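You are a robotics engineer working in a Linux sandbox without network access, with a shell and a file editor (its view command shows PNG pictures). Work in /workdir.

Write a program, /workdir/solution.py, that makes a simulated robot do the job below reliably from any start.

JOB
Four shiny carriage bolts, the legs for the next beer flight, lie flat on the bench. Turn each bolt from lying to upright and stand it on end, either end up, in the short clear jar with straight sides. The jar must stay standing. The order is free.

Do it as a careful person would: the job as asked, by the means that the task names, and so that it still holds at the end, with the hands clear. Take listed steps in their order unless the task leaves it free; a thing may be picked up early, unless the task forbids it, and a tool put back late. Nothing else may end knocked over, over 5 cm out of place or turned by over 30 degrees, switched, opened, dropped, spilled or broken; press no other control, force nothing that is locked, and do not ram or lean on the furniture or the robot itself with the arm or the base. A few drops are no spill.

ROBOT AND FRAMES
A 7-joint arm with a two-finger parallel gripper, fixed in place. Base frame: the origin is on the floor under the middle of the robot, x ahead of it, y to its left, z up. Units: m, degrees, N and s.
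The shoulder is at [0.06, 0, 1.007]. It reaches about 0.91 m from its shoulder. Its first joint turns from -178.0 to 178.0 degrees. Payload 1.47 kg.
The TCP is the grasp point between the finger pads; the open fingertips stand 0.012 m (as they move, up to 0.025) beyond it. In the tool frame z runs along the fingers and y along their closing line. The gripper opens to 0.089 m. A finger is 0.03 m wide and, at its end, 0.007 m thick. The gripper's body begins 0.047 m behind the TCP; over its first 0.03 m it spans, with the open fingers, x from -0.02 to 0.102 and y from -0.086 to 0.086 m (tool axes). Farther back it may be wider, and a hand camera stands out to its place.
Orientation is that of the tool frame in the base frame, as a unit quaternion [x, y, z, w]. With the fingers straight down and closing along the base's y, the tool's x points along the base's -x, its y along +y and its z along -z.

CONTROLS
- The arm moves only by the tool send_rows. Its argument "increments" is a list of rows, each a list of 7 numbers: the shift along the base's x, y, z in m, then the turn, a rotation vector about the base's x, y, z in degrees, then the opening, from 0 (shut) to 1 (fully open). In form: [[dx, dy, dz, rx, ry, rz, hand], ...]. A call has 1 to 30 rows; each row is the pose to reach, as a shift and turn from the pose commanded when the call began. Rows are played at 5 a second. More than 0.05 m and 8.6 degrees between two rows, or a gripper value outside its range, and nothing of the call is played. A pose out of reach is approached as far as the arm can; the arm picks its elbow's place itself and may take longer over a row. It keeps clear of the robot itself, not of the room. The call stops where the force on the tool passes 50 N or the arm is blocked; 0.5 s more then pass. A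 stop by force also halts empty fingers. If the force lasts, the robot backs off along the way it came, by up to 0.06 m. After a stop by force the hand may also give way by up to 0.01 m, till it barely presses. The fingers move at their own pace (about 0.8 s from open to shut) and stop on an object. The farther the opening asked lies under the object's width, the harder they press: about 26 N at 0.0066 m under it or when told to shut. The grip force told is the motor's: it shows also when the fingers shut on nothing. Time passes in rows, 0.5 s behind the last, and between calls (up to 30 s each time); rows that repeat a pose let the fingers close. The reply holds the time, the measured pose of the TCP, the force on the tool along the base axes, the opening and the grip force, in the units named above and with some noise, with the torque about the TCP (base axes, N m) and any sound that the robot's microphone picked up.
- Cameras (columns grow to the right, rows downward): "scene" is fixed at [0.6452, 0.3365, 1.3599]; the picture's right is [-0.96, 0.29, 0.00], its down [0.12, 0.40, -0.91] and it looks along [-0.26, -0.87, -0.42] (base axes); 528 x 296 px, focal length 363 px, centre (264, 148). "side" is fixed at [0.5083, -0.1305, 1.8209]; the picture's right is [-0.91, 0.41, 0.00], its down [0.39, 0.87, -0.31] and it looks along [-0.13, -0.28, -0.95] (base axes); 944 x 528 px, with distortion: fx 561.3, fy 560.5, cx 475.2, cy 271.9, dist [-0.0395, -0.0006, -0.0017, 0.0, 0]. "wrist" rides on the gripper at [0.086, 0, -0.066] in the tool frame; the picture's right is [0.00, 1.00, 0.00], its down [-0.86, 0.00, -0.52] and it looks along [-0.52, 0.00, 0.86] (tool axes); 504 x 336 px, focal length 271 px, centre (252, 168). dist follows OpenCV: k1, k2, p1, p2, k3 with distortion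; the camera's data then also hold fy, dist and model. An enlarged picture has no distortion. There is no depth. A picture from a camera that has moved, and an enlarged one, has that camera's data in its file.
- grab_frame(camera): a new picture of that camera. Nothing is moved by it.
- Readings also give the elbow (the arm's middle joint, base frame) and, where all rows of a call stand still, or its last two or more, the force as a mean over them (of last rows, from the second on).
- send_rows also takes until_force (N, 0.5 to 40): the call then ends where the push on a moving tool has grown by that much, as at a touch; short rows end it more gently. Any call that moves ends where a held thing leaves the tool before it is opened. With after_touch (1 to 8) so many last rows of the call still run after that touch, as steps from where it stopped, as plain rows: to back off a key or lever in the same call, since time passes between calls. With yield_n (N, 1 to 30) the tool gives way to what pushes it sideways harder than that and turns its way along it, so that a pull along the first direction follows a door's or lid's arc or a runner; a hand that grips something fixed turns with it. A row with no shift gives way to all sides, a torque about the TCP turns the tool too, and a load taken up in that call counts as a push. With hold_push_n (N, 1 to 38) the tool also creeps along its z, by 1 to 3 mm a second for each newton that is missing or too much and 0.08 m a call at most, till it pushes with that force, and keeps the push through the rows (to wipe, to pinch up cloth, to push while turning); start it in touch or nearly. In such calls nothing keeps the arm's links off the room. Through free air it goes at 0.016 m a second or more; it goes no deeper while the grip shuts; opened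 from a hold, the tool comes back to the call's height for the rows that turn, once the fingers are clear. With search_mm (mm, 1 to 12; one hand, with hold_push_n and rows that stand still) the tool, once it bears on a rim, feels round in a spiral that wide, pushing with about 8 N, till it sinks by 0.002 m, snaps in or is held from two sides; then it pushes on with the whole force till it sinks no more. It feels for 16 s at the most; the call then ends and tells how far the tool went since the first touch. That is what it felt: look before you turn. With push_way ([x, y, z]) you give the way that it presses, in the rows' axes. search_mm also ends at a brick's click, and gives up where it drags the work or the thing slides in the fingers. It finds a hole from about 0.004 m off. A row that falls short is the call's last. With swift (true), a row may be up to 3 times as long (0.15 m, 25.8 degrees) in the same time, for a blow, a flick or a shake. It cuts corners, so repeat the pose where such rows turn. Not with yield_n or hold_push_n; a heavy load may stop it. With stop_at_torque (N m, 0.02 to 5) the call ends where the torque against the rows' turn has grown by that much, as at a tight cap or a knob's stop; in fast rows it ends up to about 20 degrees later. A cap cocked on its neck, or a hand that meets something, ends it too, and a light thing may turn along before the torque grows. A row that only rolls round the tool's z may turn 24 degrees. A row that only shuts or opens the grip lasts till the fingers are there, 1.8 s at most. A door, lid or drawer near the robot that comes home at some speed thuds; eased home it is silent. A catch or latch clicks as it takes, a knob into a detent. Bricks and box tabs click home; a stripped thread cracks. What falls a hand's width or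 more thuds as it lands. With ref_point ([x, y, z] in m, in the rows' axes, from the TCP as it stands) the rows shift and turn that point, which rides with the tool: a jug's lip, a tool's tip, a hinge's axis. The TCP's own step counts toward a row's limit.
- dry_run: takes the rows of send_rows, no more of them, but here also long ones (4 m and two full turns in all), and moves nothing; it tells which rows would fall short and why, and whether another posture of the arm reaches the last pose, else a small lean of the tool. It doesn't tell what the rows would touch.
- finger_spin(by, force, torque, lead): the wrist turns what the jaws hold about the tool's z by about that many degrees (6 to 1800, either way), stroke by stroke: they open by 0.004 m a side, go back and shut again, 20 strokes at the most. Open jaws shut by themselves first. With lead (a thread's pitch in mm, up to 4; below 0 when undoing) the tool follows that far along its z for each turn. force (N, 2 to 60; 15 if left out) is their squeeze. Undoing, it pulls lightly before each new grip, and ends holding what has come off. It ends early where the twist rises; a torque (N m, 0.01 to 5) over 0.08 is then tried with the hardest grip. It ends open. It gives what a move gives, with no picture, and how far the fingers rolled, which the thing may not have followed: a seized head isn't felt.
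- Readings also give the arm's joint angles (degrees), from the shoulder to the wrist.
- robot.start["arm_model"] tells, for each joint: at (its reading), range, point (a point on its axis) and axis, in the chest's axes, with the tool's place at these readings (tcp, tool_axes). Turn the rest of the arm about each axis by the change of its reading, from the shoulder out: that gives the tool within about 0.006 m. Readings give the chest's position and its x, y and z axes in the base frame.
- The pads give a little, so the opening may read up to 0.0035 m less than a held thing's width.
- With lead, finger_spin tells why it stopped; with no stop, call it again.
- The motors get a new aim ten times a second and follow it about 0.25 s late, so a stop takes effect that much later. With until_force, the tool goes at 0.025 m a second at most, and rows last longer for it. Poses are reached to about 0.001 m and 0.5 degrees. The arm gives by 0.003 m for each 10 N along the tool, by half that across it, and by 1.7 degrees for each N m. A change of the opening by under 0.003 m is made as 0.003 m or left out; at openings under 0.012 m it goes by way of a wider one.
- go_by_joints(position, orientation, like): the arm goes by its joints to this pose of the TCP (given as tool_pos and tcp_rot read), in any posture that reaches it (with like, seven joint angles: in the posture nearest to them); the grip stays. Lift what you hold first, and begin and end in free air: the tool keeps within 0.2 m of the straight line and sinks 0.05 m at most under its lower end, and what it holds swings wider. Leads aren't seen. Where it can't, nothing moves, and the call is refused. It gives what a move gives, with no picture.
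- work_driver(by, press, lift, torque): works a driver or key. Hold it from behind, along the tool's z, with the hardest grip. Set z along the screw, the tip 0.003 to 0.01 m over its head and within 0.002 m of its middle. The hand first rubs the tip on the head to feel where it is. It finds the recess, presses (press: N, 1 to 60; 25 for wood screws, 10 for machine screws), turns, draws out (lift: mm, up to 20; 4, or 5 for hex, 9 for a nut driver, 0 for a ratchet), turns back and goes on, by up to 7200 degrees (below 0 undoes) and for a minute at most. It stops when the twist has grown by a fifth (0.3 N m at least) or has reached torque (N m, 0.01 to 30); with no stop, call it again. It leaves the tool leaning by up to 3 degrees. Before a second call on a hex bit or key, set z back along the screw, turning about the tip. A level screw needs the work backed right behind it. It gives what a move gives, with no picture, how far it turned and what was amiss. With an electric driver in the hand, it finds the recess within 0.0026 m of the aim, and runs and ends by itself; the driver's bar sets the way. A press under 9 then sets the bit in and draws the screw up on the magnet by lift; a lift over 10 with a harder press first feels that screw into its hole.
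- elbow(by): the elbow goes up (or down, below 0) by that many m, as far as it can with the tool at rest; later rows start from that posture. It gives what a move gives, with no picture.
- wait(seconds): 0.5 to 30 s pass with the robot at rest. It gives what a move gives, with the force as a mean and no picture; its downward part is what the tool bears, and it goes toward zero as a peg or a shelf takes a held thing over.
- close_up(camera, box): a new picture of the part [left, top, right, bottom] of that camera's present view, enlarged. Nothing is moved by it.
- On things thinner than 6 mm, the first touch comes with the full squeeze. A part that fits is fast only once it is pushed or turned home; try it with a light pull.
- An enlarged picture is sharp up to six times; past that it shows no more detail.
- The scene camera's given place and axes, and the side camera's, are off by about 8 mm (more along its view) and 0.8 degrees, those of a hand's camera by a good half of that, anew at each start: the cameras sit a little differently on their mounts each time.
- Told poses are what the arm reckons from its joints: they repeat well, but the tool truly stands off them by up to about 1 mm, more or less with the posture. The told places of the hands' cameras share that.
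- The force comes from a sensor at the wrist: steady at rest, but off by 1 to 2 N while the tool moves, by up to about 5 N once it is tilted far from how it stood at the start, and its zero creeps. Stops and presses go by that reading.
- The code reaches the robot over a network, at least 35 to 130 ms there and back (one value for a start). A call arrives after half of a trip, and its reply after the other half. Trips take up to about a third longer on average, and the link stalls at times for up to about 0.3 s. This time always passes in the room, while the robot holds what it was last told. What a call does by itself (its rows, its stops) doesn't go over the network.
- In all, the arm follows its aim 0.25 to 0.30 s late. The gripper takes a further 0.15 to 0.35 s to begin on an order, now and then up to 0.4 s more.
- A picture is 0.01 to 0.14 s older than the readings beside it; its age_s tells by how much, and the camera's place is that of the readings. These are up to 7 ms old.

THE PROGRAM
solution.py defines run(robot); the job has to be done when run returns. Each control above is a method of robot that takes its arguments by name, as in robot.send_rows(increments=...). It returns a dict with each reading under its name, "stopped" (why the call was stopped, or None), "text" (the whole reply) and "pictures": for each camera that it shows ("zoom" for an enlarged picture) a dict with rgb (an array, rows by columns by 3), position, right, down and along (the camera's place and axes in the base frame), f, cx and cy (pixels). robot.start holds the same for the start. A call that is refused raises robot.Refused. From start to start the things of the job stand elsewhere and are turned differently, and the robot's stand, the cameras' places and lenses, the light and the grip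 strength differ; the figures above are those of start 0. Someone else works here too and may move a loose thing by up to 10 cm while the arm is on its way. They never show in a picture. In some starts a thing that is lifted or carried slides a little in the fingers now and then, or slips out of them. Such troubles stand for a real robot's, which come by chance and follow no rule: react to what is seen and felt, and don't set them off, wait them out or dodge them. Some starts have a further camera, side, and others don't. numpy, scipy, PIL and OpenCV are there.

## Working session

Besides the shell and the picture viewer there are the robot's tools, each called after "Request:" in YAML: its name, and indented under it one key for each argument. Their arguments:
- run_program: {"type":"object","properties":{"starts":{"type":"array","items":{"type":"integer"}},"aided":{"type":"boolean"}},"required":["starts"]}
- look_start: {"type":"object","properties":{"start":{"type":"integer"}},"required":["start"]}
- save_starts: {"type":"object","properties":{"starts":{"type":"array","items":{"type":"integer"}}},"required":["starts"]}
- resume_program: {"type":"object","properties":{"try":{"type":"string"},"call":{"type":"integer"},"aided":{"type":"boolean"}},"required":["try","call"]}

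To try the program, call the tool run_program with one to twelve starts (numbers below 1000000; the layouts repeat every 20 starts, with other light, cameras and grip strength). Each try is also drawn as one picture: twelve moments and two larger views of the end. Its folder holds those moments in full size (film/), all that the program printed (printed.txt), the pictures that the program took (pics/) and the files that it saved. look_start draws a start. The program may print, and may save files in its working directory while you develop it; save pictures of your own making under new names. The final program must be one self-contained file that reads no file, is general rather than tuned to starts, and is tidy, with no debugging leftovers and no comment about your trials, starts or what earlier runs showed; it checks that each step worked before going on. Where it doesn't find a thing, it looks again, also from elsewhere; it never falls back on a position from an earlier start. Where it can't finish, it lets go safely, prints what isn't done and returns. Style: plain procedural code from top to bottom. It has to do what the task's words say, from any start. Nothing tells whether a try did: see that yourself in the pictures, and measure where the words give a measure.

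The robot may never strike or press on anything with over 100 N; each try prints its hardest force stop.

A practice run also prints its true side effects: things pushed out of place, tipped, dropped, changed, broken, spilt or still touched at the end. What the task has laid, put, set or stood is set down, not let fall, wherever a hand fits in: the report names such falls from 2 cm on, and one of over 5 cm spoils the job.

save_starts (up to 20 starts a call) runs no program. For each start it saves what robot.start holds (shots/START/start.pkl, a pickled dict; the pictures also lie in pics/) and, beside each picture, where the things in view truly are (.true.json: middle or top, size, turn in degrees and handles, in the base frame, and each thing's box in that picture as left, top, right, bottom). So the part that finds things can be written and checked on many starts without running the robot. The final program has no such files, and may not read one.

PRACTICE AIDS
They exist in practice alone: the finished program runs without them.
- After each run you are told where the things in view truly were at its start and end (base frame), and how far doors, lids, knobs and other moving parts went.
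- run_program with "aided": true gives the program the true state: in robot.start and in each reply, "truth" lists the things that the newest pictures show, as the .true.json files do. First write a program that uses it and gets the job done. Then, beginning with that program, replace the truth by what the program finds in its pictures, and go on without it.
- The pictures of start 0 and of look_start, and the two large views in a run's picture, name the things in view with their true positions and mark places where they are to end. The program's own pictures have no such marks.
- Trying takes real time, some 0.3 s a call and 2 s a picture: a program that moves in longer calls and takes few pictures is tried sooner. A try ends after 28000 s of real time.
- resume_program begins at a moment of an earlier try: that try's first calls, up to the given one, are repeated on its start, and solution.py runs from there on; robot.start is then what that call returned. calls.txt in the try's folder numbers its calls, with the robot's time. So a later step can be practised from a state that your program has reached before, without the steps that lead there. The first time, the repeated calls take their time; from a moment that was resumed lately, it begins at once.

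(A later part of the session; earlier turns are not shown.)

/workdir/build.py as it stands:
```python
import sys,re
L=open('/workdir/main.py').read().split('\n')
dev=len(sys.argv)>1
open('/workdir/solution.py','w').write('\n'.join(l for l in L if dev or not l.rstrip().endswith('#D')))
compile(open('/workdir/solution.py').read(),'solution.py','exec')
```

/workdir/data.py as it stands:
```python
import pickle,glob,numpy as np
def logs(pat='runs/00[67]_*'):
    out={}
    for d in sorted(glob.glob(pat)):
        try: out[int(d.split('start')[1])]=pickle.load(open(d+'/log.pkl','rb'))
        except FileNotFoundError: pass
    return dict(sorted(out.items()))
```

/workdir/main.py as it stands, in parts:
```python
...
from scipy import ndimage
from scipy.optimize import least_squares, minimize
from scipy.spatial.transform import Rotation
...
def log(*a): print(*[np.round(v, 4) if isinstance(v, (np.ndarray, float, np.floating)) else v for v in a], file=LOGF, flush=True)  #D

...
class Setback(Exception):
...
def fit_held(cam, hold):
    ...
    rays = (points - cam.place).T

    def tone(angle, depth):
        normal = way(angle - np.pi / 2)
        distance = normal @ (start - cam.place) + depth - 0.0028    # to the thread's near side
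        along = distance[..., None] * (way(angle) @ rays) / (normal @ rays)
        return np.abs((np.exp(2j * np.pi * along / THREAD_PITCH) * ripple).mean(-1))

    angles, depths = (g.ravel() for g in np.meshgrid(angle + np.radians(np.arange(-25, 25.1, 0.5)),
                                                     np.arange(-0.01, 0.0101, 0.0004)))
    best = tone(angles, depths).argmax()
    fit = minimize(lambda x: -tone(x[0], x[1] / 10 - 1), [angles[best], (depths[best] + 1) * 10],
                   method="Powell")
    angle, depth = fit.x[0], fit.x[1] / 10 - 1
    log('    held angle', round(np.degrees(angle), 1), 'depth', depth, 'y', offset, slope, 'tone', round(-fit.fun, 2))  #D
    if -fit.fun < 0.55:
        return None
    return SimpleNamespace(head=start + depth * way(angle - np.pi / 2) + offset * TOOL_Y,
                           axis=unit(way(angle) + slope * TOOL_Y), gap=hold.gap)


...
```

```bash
        while tool_pose(w)[0][2] > goal[2] and move(w, goal, R, step, touch):
            height = tool_pose(w)[0][2] - p[2]
            if height < 0.004 or height > touched_at - 0.003:
                return height
            touched_at = height     # an early touch has to be felt twice
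            move(w, tool_pose(w)[0] + UP * 0.004, R)
            step = 0.002
    return tool_pose(w)[0][2] - p[2]


def view_pose(w, spot, height, pitch=PICK_PITCH):
    """The tool pose that puts the camera at this height straight over a spot of the bench."""
    R = tool_axes(bearing(spot - SHOULDER), pitch)
    return at_height(spot, w.bench + height) - R @ w.eye.place, R


def view_from(w, spot, height, pitch=PICK_PITCH):
    move(w, *view_pose(w, spot, height, pitch))
    return take_picture(w)


def turning_place(w, toward):
    """A place beside the jar, on the side of toward, where the hand has room to turn over."""
    place = w.jar + 0.1 * level(bearing(toward - w.jar))
    radius = np.clip(apart(place, SHOULDER), 0.33, 0.56)
    return at_height(SHOULDER + radius * level(bearing(place - SHOULDER)), w.bench + TURN_HEIGHT)


def point_down(w):
    """Lifts the hand clear and, if it lies level, turns it back to fingers down."""
    R = tool_pose(w)[1]
    if R[2, 2] < -0.8:
        rise(w, CARRY_HEIGHT)
        return
    rise(w, TURN_HEIGHT)
    move(w, w.turn_at, R)
    move(w, w.turn_at, tool_axes(yaw_of(R), 90))
    move(w, w.turn_at, tool_axes(bearing(w.turn_at - SHOULDER), 85))


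# ---------------------------------------------------------------- finding things

def first_heading(w):
    """The direction in which the fixed camera sees the bench best."""
    cam = camera_of(w.robot.start["pictures"]["scene"])
    ways = level(np.arange(-180, 180, 3.0))
    points = np.vstack([at_height(SHOULDER, w.bench) + ways * r for r in (0.4, 0.5, 0.6, 0.7)])
    weight = in_view(cam, points) / np.linalg.norm(points - cam.place, axis=1) ** 3
    return bearing(weight @ (points - SHOULDER))


def get_ready(w):
    """Takes a posture with the camera outward, and finds how the camera sits on the hand."""
    w.heading = first_heading(w)
    p, R = view_pose(w, SHOULDER + 0.5 * level(w.heading), SURVEY_HEIGHT, 65)
    w.now = w.robot.go_by_joints(position=p.tolist(),
                                 orientation=Rotation.from_matrix(R).as_quat().tolist(),
                                 like=[float(w.heading), -10, 0, 100, 0, 65, 0])
    set_gap(w, FULL_GAP)
    for turn in (0, -15, 15, -30, 30):
        cam = view_from(w, SHOULDER + 0.55 * level(w.heading + turn), SURVEY_HEIGHT, 65)
        mount = fit_mount(in_tool_frame(w, cam), w.now["finger_gap"])
        if mount is not None:
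            w.mount = mount
            return
    raise Setback("the fingers can't be made out in the wrist camera")


def note_bolts(w, cam):
    """Adds the lying bolts of this picture that aren't known yet."""
    for middle, azimuth in bolt_guesses(cam, w.bench):
        if len(w.lying) + len(w.standing) >= BOLTS:
            return
        if all(apart(middle, middle_of(known)) > 0.015 for known in w.lying):
            bolt = inspect_bolt(w, cam, middle, azimuth)
            if bolt and all(apart(bolt.head, known.head) > 0.012 for known in w.lying):
                log('  bolt', bolt.head, round(bolt.azimuth, 1), bolt.bench)  #D
                w.lying.append(bolt)


def survey(w):
    """Looks over the bench from one place after another till the jar and all bolts are known."""
    set_gap(w, 0.01)
    for turn, radius in ((0, 0.55), (0, 0.5), (-22, 0.55), (22, 0.55), (-12, 0.42), (12, 0.42),
                         (-40, 0.48), (40, 0.48), (-60, 0.45), (60, 0.45), (0, 0.6)):
        log('survey', turn, radius, w.heading)  #D
        cam = view_from(w, SHOULDER + radius * level(w.heading + turn), SURVEY_HEIGHT, 65)
        first_sight = not w.lying and not w.places
        note_bolts(w, cam)
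        if first_sight and w.lying:
            w.heading = bearing(np.mean([middle_of(bolt) for bolt in w.lying], 0) - SHOULDER)
            w.bench = np.median([bolt.bench for bolt in w.lying])
        if w.jar is None:
            w.jar, w.standing = spot_jar(w, cam) or (None, w.standing)
        if w.jar is not None and len(w.lying) + len(w.standing) >= BOLTS:
            return


def look_at_jar(w, aside=0.0):
    """Finds the jar anew from close by, from beside it by aside. Follows it if it was moved."""
    for height in (LOOK_HEIGHT, 0.36, LOOK_HEIGHT, 0.36, LOOK_HEIGHT):
        spot = w.jar + aside * level(bearing(w.jar - SHOULDER) + 90)
        cam = view_from(w, spot, height)
        seen = inspect_jar(w, cam, at_height(w.jar, w.bench)) or spot_jar(w, cam)
        if seen:
            moved = apart(seen[0], w.jar)
            w.jar, w.standing = seen
            if moved < 0.015 and height == LOOK_HEIGHT:
                return
    w.jar = None
    raise Setback("the jar isn't where it was")


def look_at_bolt(w, bolt):
    """Finds a lying bolt anew from close by."""
    cam = view_from(w, middle_of(bolt), LOOK_HEIGHT)
    seen = inspect_bolt(w, cam, middle_of(bolt), bolt.azimuth)
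    if seen is None:
        raise Setback("a bolt isn't where it was")
    log('  close', seen.head, round(seen.azimuth, 1), seen.bench, 'moved', apart(seen.head, bolt.head))  #D
    return seen


# ---------------------------------------------------------------- picking up and laying down

def finger_depth(pitch):
    """How far the lowest corner of a finger lies under the TCP."""
    return 0.013 * abs(np.cos(np.radians(pitch))) + 0.0215 * np.sin(np.radians(pitch)) + 0.0035


def plan_grip(w, bolt, along, yaw, pitch):
    """A grip at along from the head, with the fingers on the bench, and the room that it has."""
    R, axis = tool_axes(yaw, pitch), lying_axis(bolt.azimuth)
    point = at_height(bolt.head, w.bench + HEAD_R) + along * axis
    x = -0.016 * np.cos(np.radians(pitch))
    z = (point[2] - w.bench - finger_depth(pitch) - x * R[2, 0]) / R[2, 2]
    p = point - R @ [x, 0, z]
    hold = SimpleNamespace(head=np.array([x, 0, z + 0.0015]) - along * axis @ R, axis=axis @ R,
                           gap=2 * SHAFT_R if along else 2 * HEAD_R)
    others = [other for other in w.lying if apart(other.head, bolt.head) > 0.012]
    space = room(p + HAND @ R.T, obstacles(SimpleNamespace(**{**vars(w), "lying": others})))
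    reachable = (abs(wrap(yaw - bearing(p - SHOULDER))) < 100 and in_reach(p, R)
                 and in_reach(at_height(p, w.bench + CARRY_HEIGHT), R))
    return SimpleNamespace(p=p, R=R, pitch=pitch, hold=hold, room=space if reachable else -1)


def head_grip(w, bolt):
    return plan_grip(w, bolt, 0, bolt.azimuth, PICK_PITCH)


def shaft_grip(w, bolt):
    """The grip on the shaft that has room enough and is nearest to the bolt's balance point."""
    def worth(along, flip, pitch):
        space = plan_grip(w, bolt, along, bolt.azimuth + flip, pitch).room
        return min(space, 0.015) - 0.1 * abs(along - 0.05) - 1e-4 * abs(pitch - 90) - 1e-5 * flip

    along, flip, pitch = max(((along, flip, pitch) for along in np.arange(0.03, 0.095, 0.01)
                              for flip in (0, 180) for pitch in (90, 70, 110)),
                             key=lambda choice: worth(*choice))
    return plan_grip(w, bolt, along, bolt.azimuth + flip, pitch)


def pick_up(w, grip):
    """Feels for the bench with the open fingers, shuts them on the bolt and lifts it."""
    w.opening = OPEN_GAP / FULL_GAP
    move(w, at_height(grip.p, w.bench + CARRY_HEIGHT), grip.R)
    height = lower(w, grip.p, grip.R, 0.01)
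    log('  touch', height, w.now['joint angles'])  #D
    if abs(height) > 0.007:
        raise Setback(f"the fingers came to rest {height * 1000:.0f} mm off the bench's height")
    w.bench += height
    move(w, grip.p + UP * (height + 0.0015), grip.R)
    set_gap(w, 0)
    log('  gap', w.now['finger_gap'])  #D
    if abs(w.now["finger_gap"] - grip.hold.gap) > 0.003:
        gap = w.now["finger_gap"]
        set_gap(w, OPEN_GAP)
        raise Setback(f"the fingers shut to {gap * 1000:.0f} mm, which doesn't fit the bolt")
    w.hold = grip.hold
    move(w, grip.p + UP * 0.03, grip.R, step=0.008)
    rise(w, CARRY_HEIGHT)


def lay_down(w, place):
    """Lays the held bolt where one has lain, as near to the same way round as the wrist allows."""
    p, R = tool_pose(w)
    flip = 0 if w.hold.axis[0] > 0 else 180
    outward = bearing(place.head - SHOULDER)
    yaw = outward + np.clip(wrap(place.azimuth + flip - outward), -130, 130)
    head = at_height(middle_of(place) - level(yaw - flip) * BOLT_LENGTH / 2, w.bench + HEAD_R)
    goal, R_goal = tool_for(w.hold, head, lying_axis(yaw - flip), yaw)
    above = at_height(goal, w.bench + CARRY_HEIGHT)
    halfway = (p + above) / 2
    move(w, halfway, Rotation.from_rotvec(UP * wrap(bearing(halfway - SHOULDER) - yaw_of(R)),
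                                          degrees=True).as_matrix() @ R)
    move(w, above, R_goal)
    height = lower(w, goal, R_goal, 0.008)
    log('  laid', height)  #D
    if height > 0.02:
        raise Setback("something is in the way where the bolt was to be laid")
    w.hold = None
    set_gap(w, OPEN_GAP)
    rise(w, CARRY_HEIGHT)
    return SimpleNamespace(head=head, azimuth=yaw - flip)


def shift_bolt(w, bolt):
    """Lays a bolt whose head can't be got at in a place where a head can."""
    def space(place):
        shaft = place.head + np.linspace(0, BOLT_LENGTH, 12)[:, None] * level(place.azimuth)
        return min(room(shaft, obstacles(w)) - 0.03, head_grip(w, place).room, 0.03)

    place = max(w.places, key=lambda place: space(place) - 0.01 * apart(place.head, bolt.head),
                default=None)
    grip = shaft_grip(w, bolt)
    log('  shift', grip.room, grip.pitch, grip.hold.head, place)  #D
    if place is None or space(place) < 0.008 or grip.room < 0.002:
        raise Setback("there is no room for the hand at a bolt")
    w.origin = bolt
    pick_up(w, grip)
    w.lying.append(lay_down(w, place))


# ---------------------------------------------------------------- standing a bolt in the jar

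def standing_line(w, way):
    """Tip and upward axis of a bolt that stands in the jar and leans toward the azimuth way."""
    tip = at_height(w.jar, w.bench + JAR_FLOOR) + TIP_RADIUS * level(way)
    return tip, unit(UP + np.tan(np.radians(LEAN)) * level(way))


def standing_pose(w, way, yaw):
    tip, upward = standing_line(w, way)
    return tool_for(w.hold, tip + upward * BOLT_LENGTH, -upward, yaw)


def choose_spot(w, blocked):
    """The way that the bolt is to lean and the hand's yaw, clear of all that is there."""
    # The hand comes in from the side, the more so the nearer the jar is to the robot.
    ahead = bearing(w.jar - SHOULDER) - np.interp(apart(w.jar, SHOULDER), [0.36, 0.6], [85, 60])
    wanted = SPOTS[min(max(len(w.standing), w.placed), BOLTS - 1)]
    share = np.linspace(0, 1, 23)[:, None]
    shafts = [bolt.tip + (bolt.head - bolt.tip) * share for bolt in w.standing
              if apart(bolt.head, w.jar) > 0.029]
    shafts += [tip + upward * BOLT_LENGTH * share for tip, upward in
               (standing_line(w, bearing(bolt.head - w.jar)) for bolt in w.standing
                if apart(bolt.head, w.jar) <= 0.029)]
    posts = head_posts(w) + [post for bolt in w.lying for post in bolt_posts(bolt)]

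    def cost(spot, swing):
        tip, upward = standing_line(w, ahead + spot)
        shaft = tip + upward * BOLT_LENGTH * share
        between = min([np.linalg.norm(shaft[:, None] - other, axis=-1).min() for other in shafts],
                      default=1) - 2 * SHAFT_R
        p, R = standing_pose(w, ahead + spot, ahead + swing + 180)
        tight = max(0, 0.006 - room(p + HAND @ R.T, posts)) + 2 * max(0, 0.001 - between)
        tried = sum(abs(wrap(ahead + spot - way)) < 25 or abs(wrap(ahead + swing + 180 - yaw)) < 5
                    for way, yaw in blocked)
        reachable = in_reach(p, R) and in_reach(p + UP * HOVER_HEIGHT, R)
        return (1000 * tight + abs(wrap(spot - wanted)) / 10 + abs(swing) / 30 + 20 * tried
                + (0 if reachable else 100))

    spot, swing = min(((spot, swing) for spot in range(-180, 180, 5) for swing in range(-30, 31, 10)),
                      key=lambda choice: cost(*choice))
    log('  spot', spot, swing, 'cost', cost(spot, swing), 'way', ahead + spot)  #D
    return ahead + spot, ahead + swing + 180


def measure_hold(w):
    """Finds how the bolt lies in the fingers now. Gives how far its tip is from where it was."""
    for _ in range(2):
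        reply = w.robot.close_up(camera="wrist", box=[72, 0, 432, 240])
        cam = shifted(in_tool_frame(w, camera_of(reply["pictures"]["zoom"])), w.mount)
        hold = fit_held(cam, w.hold)
        if hold is not None:
            change = hold.head - w.hold.head + (hold.axis - w.hold.axis) * BOLT_LENGTH
            w.hold = hold
            return np.linalg.norm(change)
    raise Setback("the bolt's thread can't be seen in the fingers")


def stand_in_jar(w):
    """Turns the held bolt upright, sets its tip on the jar's floor and lets it go."""
    blocked, doubted = [], False
    for _ in range(4):
        outward = bearing(w.jar - SHOULDER)
        look_at_jar(w, np.copysign(0.06, wrap(bearing(w.origin.head - SHOULDER) - outward)))
        measure_hold(w)
        way, yaw = choose_spot(w, blocked)
        w.turn_at = turning_place(w, w.origin.head)
        move(w, w.turn_at, tool_axes(yaw, 90))
        move(w, w.turn_at, standing_pose(w, way, yaw)[1])
        measure_hold(w)
        for _ in range(4):
            p, R = standing_pose(w, way, yaw)
            move(w, p + UP * (HOVER_HEIGHT - JAR_FLOOR), R, step=0.02)
            if measure_hold(w) < 0.002:
                break
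        p, R = standing_pose(w, way, yaw)
        move(w, p + UP * (HOVER_HEIGHT - JAR_FLOOR), R)
        height = lower(w, p, R, 0.008)
        log('  floor', w.now['t'], height, w.now['joint angles'], w.now['contact_force'])  #D
        if height > 0.008:
            print(f"The bolt met something {height * 1000:.0f} mm over the jar's floor.")
            blocked.append((way, yaw))
        elif height < -0.004 and not doubted:
            print("The bolt went deeper than the jar's floor; looking for the jar again.")
            doubted = True
        else:
            w.hold = None
            set_gap(w, RELEASE_GAP)
            w.placed += 1
            move(w, tool_pose(w)[0] + standing_line(w, way)[1] * 0.04, R, step=0.008)
            point_down(w)
            return
        point_down(w)
    raise Setback("the bolt doesn't go down to the jar's floor")


# ---------------------------------------------------------------- the job

def do_next_bolt(w):
    """Takes the bolt with the most room at its head to the jar, or to a better place."""
    bolt = max(w.lying, key=lambda bolt: min(head_grip(w, bolt).room, 0.05)
               - 0.01 * apart(bolt.head, w.jar))
    w.lying = [other for other in w.lying if other is not bolt]
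    w.opening = OPEN_GAP / FULL_GAP
    bolt = look_at_bolt(w, bolt)
    grip = head_grip(w, bolt)
    log('bolt', w.now['t'], bolt.head, 'room', grip.room)  #D
    if grip.room < 0.008:
        shift_bolt(w, bolt)
        return
    w.origin = bolt
    pick_up(w, grip)
    w.places.append(bolt)
    stand_in_jar(w)
    look_at_jar(w)


def recover(w):
    """After a setback: gets the hand up and empty. A bolt still held is laid back."""
    if not holding(w):
        w.hold = None
        set_gap(w, OPEN_GAP)
    point_down(w)
    if w.hold is not None:
        lay_down(w, w.origin)
    w.lying = []
    if w.jar is not None:
        look_at_jar(w)


def do_job(w):
    """Works till all bolts are seen in the jar, or no more is found, or too much went wrong."""
    troubled = False
    for _ in range(20):
        try:
            if troubled:
                recover(w)
                troubled = False
            if len(w.standing) == BOLTS:
                return
            if w.jar is None or not w.lying:
                survey(w)
                if w.jar is None or not w.lying:
                    return
                look_at_jar(w)
            do_next_bolt(w)
        except (Setback, w.robot.Refused) as trouble:
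            print(f"Setback: {trouble}.")
            log('SETBACK', w.now['t'], trouble)  #D
            troubled = True


def run(robot):
    p, R = np.array(robot.start["tool_pos"]), Rotation.from_quat(robot.start["tcp_rot"]).as_matrix()
    told = camera_of(robot.start["pictures"]["wrist"])
    w = SimpleNamespace(
        robot=robot, now=robot.start, opening=1.0,
        eye=SimpleNamespace(place=(told.place - p) @ R, axes=told.axes @ R),
        mount=np.zeros(6), bench=USUAL_BENCH_HEIGHT, heading=0.0,
        jar=None, lying=[], standing=[], placed=0,
        places=[],                  # where bolts have lain: bench that is known to be bare
        hold=None, origin=None,     # the held bolt in the tool frame, and where it lay
        turn_at=None)
    try:
        get_ready(w)
        do_job(w)
        if w.hold is not None:
            recover(w)
        point_down(w)
        rise(w, TURN_HEIGHT)
    except (Setback, robot.Refused) as trouble:
        print(f"Stopped: {trouble}.")
    log('END', w.now['t'], len(w.standing), w.placed)  #D
    if len(w.standing) == BOLTS:
        print("Done: all four bolts stand in the jar.")
    else:
        print(f"Not done: {len(w.standing)} of {BOLTS} bolts are seen standing in the jar.")
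E
python3 build.py dev && cat > t10.py <<'E'
import main as m, numpy as np, pickle, time, sys
from types import SimpleNamespace as NS
from data import logs
m.LOGF=sys.stdout
D=logs(); st=pickle.load(open('shots/0/start.pkl','rb'))
p,R=np.array(st['tool_pos']),m.Rotation.from_quat(st['tcp_rot']).as_matrix(); told=m.camera_of(st['pictures']['wrist'])
w=NS(eye=NS(place=(told.place-p)@R,axes=told.axes@R))
for s in (3,8,10):
    L=D[s]; t0=time.time(); mount=m.fit_mount(m.in_tool_frame(w,m.camera_of(L[0]['P'])),0.0888)
    cam=m.shifted(m.camera_of(L[0]['P']),mount); m.bolt_guesses(cam,0.86); m.jar_guesses(cam,0.86)
    e=[e for e in L if e['tag']=='bolt'][0]; cam=m.shifted(m.camera_of(e['zoom']),mount)
    b=min([t for t in e['truth'] if 'bolt' in t['name']],key=lambda t:np.linalg.norm(m.project(cam,np.array(t['centre']))-[252,168]))
    print(m.fit_lying(cam,np.array(b['centre']),135.,0.86), m.fit_lying(cam,np.array(b['centre']),135.,0.87).bench)
    e=[e for e in L if e['tag']=='hover'][0]
    m.fit_held(m.shifted(m.in_tool_frame(w,m.camera_of(e['zoom'])),mount),NS(head=np.array([-.008,0,.0171]),axis=np.array([.927,0,.375]),gap=.022))
    print(time.time()-t0)
E
python3 t10.py
```

```text
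mount [-0.1055  2.5419  0.6599  1.332   0.6927 -8.8416] 0.3512
  bolt guesses [0.36 0.35 0.27 0.23 0.13 0.12 0.12 0.11 0.11 0.11]
  jar guesses [0.14 0.14]
    fit_lying [ 0.5675 -0.2146  0.8705] snr 57.2 tone 1.0 len 0.0998 stretch 0.9925
    fit_lying [ 0.5661 -0.2132  0.8805] snr 54.9 tone 1.0 len 0.0955 stretch 1.0425
namespace(head=array([ 0.52916979, -0.17623045,  0.871     ]), azimuth=np.float64(-45.0), bench=np.float64(0.8615610628180985)) 0.8615789773641234
    held angle 63.0 depth -0.0004 y 0.0002 -0.006 tone 0.95
2.560479164123535
mount [-4.1517  3.272   3.7573  1.1468  0.2563 -4.383 ] 0.3724
  bolt guesses [0.45 0.39 0.26 0.25 0.11 0.11 0.09 0.09 0.09 0.08]
  jar guesses [0.37 0.15 0.13]
    fit_lying [ 0.602  -0.2486  0.8705] snr 138.0 tone 0.99 len 0.099 stretch 1.0005
    fit_lying [ 0.6006 -0.2472  0.8805] snr 126.5 tone 0.99 len 0.0953 stretch 1.0505
namespace(head=array([ 0.56363946, -0.2102859 ,  0.871     ]), azimuth=np.float64(-45.0), bench=np.float64(0.8598968047582031)) 0.8600822805782912
    held angle 59.4 depth -0.0003 y -0.0001 -0.006 tone 0.93
2.2355427742004395
mount [ 0.9366  3.4175 -1.5277  0.1188 -1.0437 -2.6004] 0.1149
  bolt guesses [0.38 0.34 0.27 0.21 0.16 0.09 0.08 0.08 0.08 0.08]
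  jar guesses [0.44 0.15 0.13]
    fit_lying [ 0.6387 -0.2144  0.8705] snr 69.0 tone 1.0 len 0.0998 stretch 0.996
    fit_lying [ 0.6375 -0.2132  0.8805] snr 61.8 tone 1.0 len 0.0958 stretch 1.0445
namespace(head=array([ 0.60004865, -0.17635397,  0.871     ]), azimuth=np.float64(-44.541633763895334), bench=np.float64(0.8608482059228995)) 0.8610087091077715
    held angle 67.6 depth -0.0 y 0.0 0.006 tone 0.9
2.8544716835021973
```

```bash
cd /workdir && python3 - <<'E'
s=open('main.py').read()
old=s[s.index("    angles, depths = (g.ravel()"):s.index("    return SimpleNamespace(head=start + depth")]
new='''    depth = 0.0
    for span in (1, 0.04):
        angles, depths = (g.ravel() for g in np.meshgrid(
            angle + span * np.radians(np.linspace(-25, 25, 101)),
            depth + span * np.linspace(-0.01, 0.01, 51)))
        tones = tone(angles, depths)
        angle, depth = angles[tones.argmax()], depths[tones.argmax()]
    log('    held angle', round(np.degrees(angle), 1), 'depth', depth, 'y', offset, slope, 'tone', round(tones.max(), 2))  #D
    if tones.max() < 0.55:
        return None
'''
s=s.replace(old,new).replace("import least_squares, minimize","import least_squares")
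open('main.py','w').write(s)
E
python3 build.py dev && python3 t10.py | grep held
```

```text
    held angle 63.0 depth -0.0005 y 0.0002 -0.006 tone 0.95
    held angle 59.4 depth -0.0003 y -0.0001 -0.006 tone 0.93
    held angle 67.5 depth -0.0 y 0.0 0.006 tone 0.9
```

Request:
run_program:
  starts: [21,24]

```text
start 21: the program ran to its end; ended at 332 s after 161 calls; force stops 0; side effects: none; picture: runs/008_start21/film.png
truly, at the start (base frame, m): new carriage bolt middle [0.602, -0.249, 0.868], turned -135.0 degrees; finish jar middle [0.433, -0.177, 0.902], turned 88.0 degrees; new carriage bolt middle [0.518, -0.334, 0.868], turned -135.0 degrees; new carriage bolt middle [0.334, -0.517, 0.868], turned -135.0 degrees; new carriage bolt middle [0.249, -0.602, 0.868], turned -135.0 degrees
truly, at the end (base frame, m): new carriage bolt middle [0.418, -0.172, 0.922], turned -6.0 degrees; finish jar middle [0.433, -0.177, 0.902], turned 88.0 degrees; new carriage bolt middle [0.438, -0.161, 0.922], turned -15.0 degrees; new carriage bolt middle [0.429, -0.194, 0.922], turned -14.0 degrees; new carriage bolt middle [0.45, -0.182, 0.922], turned -23.0 degrees
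truly, parts that move: start button slides from 0 (shut) to 3 (open) mm: -0 at the start, -0 to -0 on the way, -0 at the end; stop button slides from 0 (shut) to 5 (open) mm: 0 at the start, 0 to 0 on the way, 0 at the end; router power switch turns from 0 (shut) to 90 (open) degrees: 0 at the start, 0 to 0 on the way, 0 at the end; program dial turns from 0 (shut) to 90 (open) degrees: 0 at the start, 0 to 0 on the way, 0 at the end; second hold-down clamp turns from 0 (shut) to 90 (open) degrees: 0 at the start, 0 to 0 on the way, 0 at the end; first hold-down clamp turns from 0 (shut) to 90 (open) degrees: 0 at the start, 0 to 0 on the way, 0 at the end; top supply drawer slides from 0 (shut) to 360 (open) mm: 0 at the start, 0 to 0 on the way, 0 at the end
Done: all four bolts stand in the jar.

start 24: the program ran to its end; ended at 397 s after 285 calls; force stops 0; side effects: none; picture: runs/008_start24/film.png
truly, at the start (base frame, m): new carriage bolt middle [0.638, -0.213, 0.868], turned -135.0 degrees; finish jar middle [0.489, -0.431, 0.902], turned -135.0 degrees; new carriage bolt middle [0.553, -0.298, 0.868], turned -135.0 degrees; new carriage bolt middle [0.369, -0.482, 0.868], turned -135.0 degrees; new carriage bolt middle [0.284, -0.567, 0.868], turned -135.0 degrees
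truly, at the end (base frame, m): new carriage bolt middle [0.499, -0.447, 0.922], turned -38.0 degrees; finish jar middle [0.49, -0.432, 0.902], turned -133.0 degrees; new carriage bolt middle [0.475, -0.425, 0.921], turned 8.0 degrees; new carriage bolt middle [0.484, -0.429, 0.917], turned -17.0 degrees; new carriage bolt middle [0.504, -0.429, 0.919], turned -19.0 degrees; start button middle [0.489, -0.624, 0.926], slid to -0.0 (shut 0.0, open 0.003); stop button middle [0.447, -0.666, 0.935], slid to 0.0 (shut 0.0, open 0.005); second hold-down clamp middle [0.656, -0.592, 0.948], turned to 0.0 degrees (shut 0.0, open 90.0); router power switch middle [0.534, -0.668, 0.932], turned to 0.0 degrees (shut 0.0, open 90.0); program dial middle [0.496, -0.706, 0.932], turned to 0.0 degrees (shut 0.0, open 90.0)
truly, parts that move: start button slides from 0 (shut) to 3 (open) mm: -0 at the start, -0 to -0 on the way, -0 at the end; stop button slides from 0 (shut) to 5 (open) mm: 0 at the start, 0 to 0 on the way, 0 at the end; router power switch turns from 0 (shut) to 90 (open) degrees: 0 at the start, 0 to 0 on the way, 0 at the end; second hold-down clamp turns from 0 (shut) to 90 (open) degrees: 0 at the start, 0 to 0 on the way, 0 at the end; program dial turns from 0 (shut) to 90 (open) degrees: 0 at the start, 0 to 0 on the way, 0 at the end; router spindle slides from 0 (shut) to 67 (open) mm: 0 at the start, 0 to 0 on the way, 0 at the end; first hold-down clamp turns from 0 (shut) to 90 (open) degrees: 0 at the start, 0 to 0 on the way, 0 at the end; inner cupboard door turns from 0 (shut) to 100 (open) degrees: 0 at the start, 0 to 0 on the way, 0 at the end
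The bolt met something 15 mm over the jar's floor.
Not done: 3 of 4 bolts are seen standing in the jar.
```

```bash
cd /workdir; grep -v "fit_lying\|  stop" runs/008_start21/log.txt | head -50; echo ======; grep -v "fit_lying\|bolt guesses\|jar guesses" runs/008_start24/log.txt | cut -c1-170 | sed -n 1,140p
```

```text
mount [-0.3554  0.7728  2.3572  0.0961  1.8289  5.7894] 0.2241
survey 0 0.55 -59.4433
  bolt guesses [0.46 0.45 0.28 0.24 0.1  0.08 0.08 0.07 0.07 0.07]
  bolt [ 0.4792 -0.2953  0.871 ] -45.3 0.8604
  bolt [ 0.5639 -0.2112  0.871 ] -45.4 0.8604
  bolt [ 0.2958 -0.478   0.871 ] -44.6 0.8602
  bolt [ 0.2111 -0.5619  0.871 ] -44.6 0.8602
  jar guesses [0.27 0.23 0.14]
    jar [ 0.4329 -0.1784  0.8603] score 0.19 0
    jar [ 0.4257 -0.1988  0.8603] score 0.09 0
    jar [ 0.2901 -0.2208  0.8603] score 0.05 0
survey 0 0.5 -49.2605
  bolt guesses [0.4  0.39 0.25 0.19 0.08 0.07 0.06 0.06 0.06 0.06]
  jar guesses [0.34 0.14 0.13]
    jar [ 0.4327 -0.178   0.8603] score 0.3 0
    jar [ 0.4345 -0.177   0.8603] score 0.55 0
  close [ 0.2964 -0.4789  0.8713] -44.6 0.8607 moved 0.001
bolt 27.5 [ 0.2964 -0.4789  0.8713] room 0.0409
  touch 0.0001 [-60.7, 8.1, -4.4, 126.8, 13.9, 28.7, -31.9]
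  gap 0.0221
    jar [ 0.4335 -0.1776  0.8604] score 0.44 0
    held angle 63.6 depth 0.0004 y 0.0005 0.016 tone 0.92
  spot 0 0 cost 0.0 way -104.8511
    held angle 62.8 depth -0.0004 y 0.0 0.02 tone 0.93
    held angle 62.9 depth 0.0001 y 0.0 0.02 tone 0.93
  floor 73.6 0.0004 [-23.0, -2.4, 23.2, 128.9, -52.8, 80.4, -53.4] [0.1, -1.0, 2.8]
    head 0.61 r 0.0243 az -106 lean 11
    jar [ 0.4337 -0.177   0.8604] score 0.5 1
  close [ 0.212  -0.5641  0.8714] -44.6 0.8607 moved 0.0025
bolt 95.3 [ 0.212  -0.5641  0.8714] room 0.301
  touch 0.0 [-62.7, 18.1, -15.5, 112.6, 23.9, 37.1, -49.6]
  gap 0.0216
    head 0.69 r 0.0232 az -105 lean 7
    jar [ 0.4335 -0.1776  0.8604] score 0.41 1
    held angle 63.9 depth 0.0006 y 0.0003 0.022 tone 0.9
  spot 85 -20 cost 0.6667 way -19.8511
    held angle 63.1 depth -0.0004 y 0.0003 0.022 tone 0.93
    held angle 62.5 depth -0.0008 y 0.0004 0.028 tone 0.93
  floor 141.8 -0.0014 [-13.3, 24.3, 18.0, 99.1, -49.4, 109.5, -47.7] [-0.6, -0.8, 2.8]
    head 0.67 r 0.0253 az -9 lean 7
    head 0.64 r 0.0239 az -102 lean 7
    jar [ 0.4325 -0.1762  0.8604] score 0.38 2
  close [ 0.5645 -0.2103  0.8714] -44.7 0.8606 moved 0.0011
bolt 162.2 [ 0.5645 -0.2103  0.8714] room 0.0139
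  touch -0.0001 [-29.5, 10.4, 8.5, 123.6, -16.9, 30.5, 36.7]
  gap 0.0216
    head 0.72 r 0.0244 az -105 lean 7
    head 0.7 r 0.0241 az -9 lean 3
    jar [ 0.4339 -0.1756  0.8603] score 0.34 2
    held angle 62.6 depth -0.0008 y 0.0003 0.008 tone 0.94
======
mount [-0.5522  4.99   -5.1452  1.5073  2.9125  4.5455] 0.196
survey 0 0.55 -50.3292
  bolt [ 0.5945 -0.1851  0.871 ] -44.7 0.8564
  bolt [ 0.5115 -0.2685  0.871 ] -44.7 0.8584
  bolt [ 0.2455 -0.535   0.871 ] -45.1 0.8638
  bolt [ 0.3306 -0.4502  0.871 ] -45.3 0.8625
    jar [ 0.4871 -0.4361  0.8604] score 0.55 0
    jar [ 0.4885 -0.4331  0.8604] score 0.62 0
  close [ 0.3307 -0.4477  0.8714] -44.8 0.8612 moved 0.0025
bolt 20.2 [ 0.3307 -0.4477  0.8714] room 0.0442
  stop 31.6 stopped in row 11: the force on the tool changed by as much as was asked; the commanded pose now lies on the row's line, as far along as the tool got [0.3303,
  touch 0.0005 [-49.8, 6.2, -10.0, 129.5, 12.6, 27.7, -24.7]
  gap 0.0215
    jar [ 0.4875 -0.4337  0.8609] score 0.5 0
    held angle 69.7 depth 0.0011 y 0.0002 -0.032 tone 0.96
  spot 0 0 cost 0.0 way -105.4098
    held angle 68.4 depth -0.0009 y -0.0002 -0.024 tone 0.96
    held angle 68.2 depth -0.0002 y -0.0003 -0.022 tone 0.95
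  stop 66.2 stopped in row 13: the force on the tool changed by as much as was asked; the commanded pose now lies on the row's line, as far along as the tool got [0.4866,
  floor 66.2 -0.0019 [-35.7, 20.2, 7.8, 105.4, -74.2, 65.1, -60.4] [0.9, 1.1, 0.8]
    head 0.56 r 0.0304 az 70 lean 29
    jar [ 0.4881 -0.4331  0.8609] score 0.57 1
  close [ 0.2453 -0.5323  0.8719] -44.7 0.8612 moved 0.0027
bolt 87.3 [ 0.2453 -0.5323  0.8719] room 0.1719
  stop 99.1 stopped in row 12: the force on the tool changed by as much as was asked; the commanded pose now lies on the row's line, as far along as the tool got [0.2456,
  touch -0.0002 [-53.1, 14.4, -20.3, 118.7, 24.2, 33.8, -45.8]
  gap 0.0215
    head 0.47 r 0.0291 az 72 lean 25
    jar [ 0.4875 -0.4337  0.8607] score 0.44 1
    held angle 69.9 depth 0.0008 y 0.0003 -0.026 tone 0.95
  spot 65 10 cost 9.1602 way -40.4098
    held angle 68.7 depth -0.0004 y -0.0013 -0.006 tone 0.94
    held angle 68.1 depth -0.0008 y -0.0 -0.02 tone 0.94
  stop 133.8 stopped in row 11: the force on the tool changed by as much as was asked; the commanded pose now lies on the row's line, as far along as the tool got [0.5076
  floor 133.8 -0.0005 [-31.6, 19.0, 3.9, 108.6, -80.6, 59.6, -65.5] [0.3, 1.7, 0.4]
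    head 0.79 r 0.022 az -44 lean 3
    head 0.54 r 0.0304 az 82 lean 29
    jar [ 0.4897 -0.4335  0.8607] score 0.45 2
  close [ 0.5159 -0.2644  0.8717] -44.7 0.8613 moved 0.006
bolt 155.1 [ 0.5159 -0.2644  0.8717] room 0.0352
  stop 166.7 stopped in row 12: the force on the tool changed by as much as was asked; the commanded pose now lies on the row's line, as far along as the tool got [0.5154
  touch -0.0002 [-17.9, 6.7, -11.3, 128.9, -8.2, 27.5, 22.7]
  gap 0.0215
    head 0.78 r 0.0225 az -45 lean 7
    head 0.54 r 0.031 az 80 lean 25
    jar [ 0.4899 -0.4337  0.8605] score 0.39 2
    held angle 69.0 depth 0.0003 y 0.0002 -0.024 tone 0.93
  spot -65 30 cost 7.8356 way -170.2494
    held angle 68.3 depth 0.0002 y -0.0002 -0.02 tone 0.96
    held angle 68.2 depth -0.0002 y 0.0001 -0.03 tone 0.97
  stop 200.5 stopped in row 14: the force on the tool changed by as much as was asked; the commanded pose now lies on the row's line, as far along as the tool got [0.4616
  floor 200.5 -0.0037 [-32.0, 3.8, -7.5, 130.2, -120.6, 35.0, -31.2] [1.1, 1.9, 0.5]
    head 0.68 r 0.0232 az -167 lean 7
    head 0.65 r 0.0297 az 45 lean 21
    jar [ 0.4881 -0.4335  0.8605] score 0.39 2
  close [ 0.6011 -0.1797  0.8715] -44.7 0.8616 moved 0.0086
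bolt 222.4 [ 0.6011 -0.1797  0.8715] room 0.181
  stop 233.9 stopped in row 11: the force on the tool changed by as much as was asked; the commanded pose now lies on the row's line, as far along as the tool got [0.6012
  touch 0.0002 [-2.0, 15.0, -15.1, 117.7, -8.3, 32.2, 35.3]
  gap 0.0215
    head 0.77 r 0.025 az -167 lean 11
    head 0.59 r 0.0297 az 46 lean 16
    jar [ 0.4895 -0.4341  0.8607] score 0.34 2
    held angle 69.1 depth 0.0008 y 0.0003 -0.022 tone 0.95
  spot 130 0 cost 18.9114 way 24.6975
    held angle 67.8 depth -0.0011 y -0.0002 -0.018 tone 0.96
    held angle 67.9 depth 0.0002 y -0.0002 -0.018 tone 0.96
  stop 262.8 stopped in row 7: the force on the tool changed by as much as was asked; the commanded pose now lies on the row's line, as far along as the tool got [0.5152,
  stop 265.7 stopped in row 5: the force on the tool changed by as much as was asked; the commanded pose now lies on the row's line, as far along as the tool got [0.5153,
  floor 265.7 0.0152 [-3.4, 27.1, -21.5, 101.6, -71.3, 70.1, -61.6] [0.7, 1.5, 0.5]
    head 0.66 r 0.027 az 126 lean 11
    head 0.54 r 0.0268 az 61 lean 29
    jar [ 0.4897 -0.4335  0.8607] score 0.35 2
    held angle 63.0 depth -0.0008 y -0.0001 -0.04 tone 0.95
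  spot 55 -10 cost 16.5065 way -50.2495
    held angle 62.7 depth -0.0001 y -0.0 -0.044 tone 0.95
    held angle 62.7 depth -0.0 y -0.0001 -0.042 tone 0.93
  stop 300.6 stopped in row 10: the force on the tool changed by as much as was asked; the commanded pose now lies on the row's line, as far along as the tool got [0.5123
  floor 300.6 0.0008 [-3.6, 34.4, -29.9, 88.4, -47.7, 68.2, -74.7] [-0.4, 2.0, 0.1]
    head 0.79 r 0.0234 az -53 lean 3
    head 0.67 r 0.0276 az 128 lean 21
    head 0.55 r 0.0276 az 61 lean 21
    jar [ 0.4895 -0.4341  0.8607] score 0.3 3
survey 0 0.55 -44.9376
survey 0 0.5 -44.9376
survey -22 0.55 -44.9376
survey 22 0.55 -44.9376
survey -12 0.42 -44.9376
survey 12 0.42 -44.9376
survey -40 0.48 -44.9376
survey 40 0.48 -44.9376
survey -60 0.45 -44.9376
survey 60 0.45 -44.9376
survey 0 0.6 -44.9376
END 393.2 3 4
```

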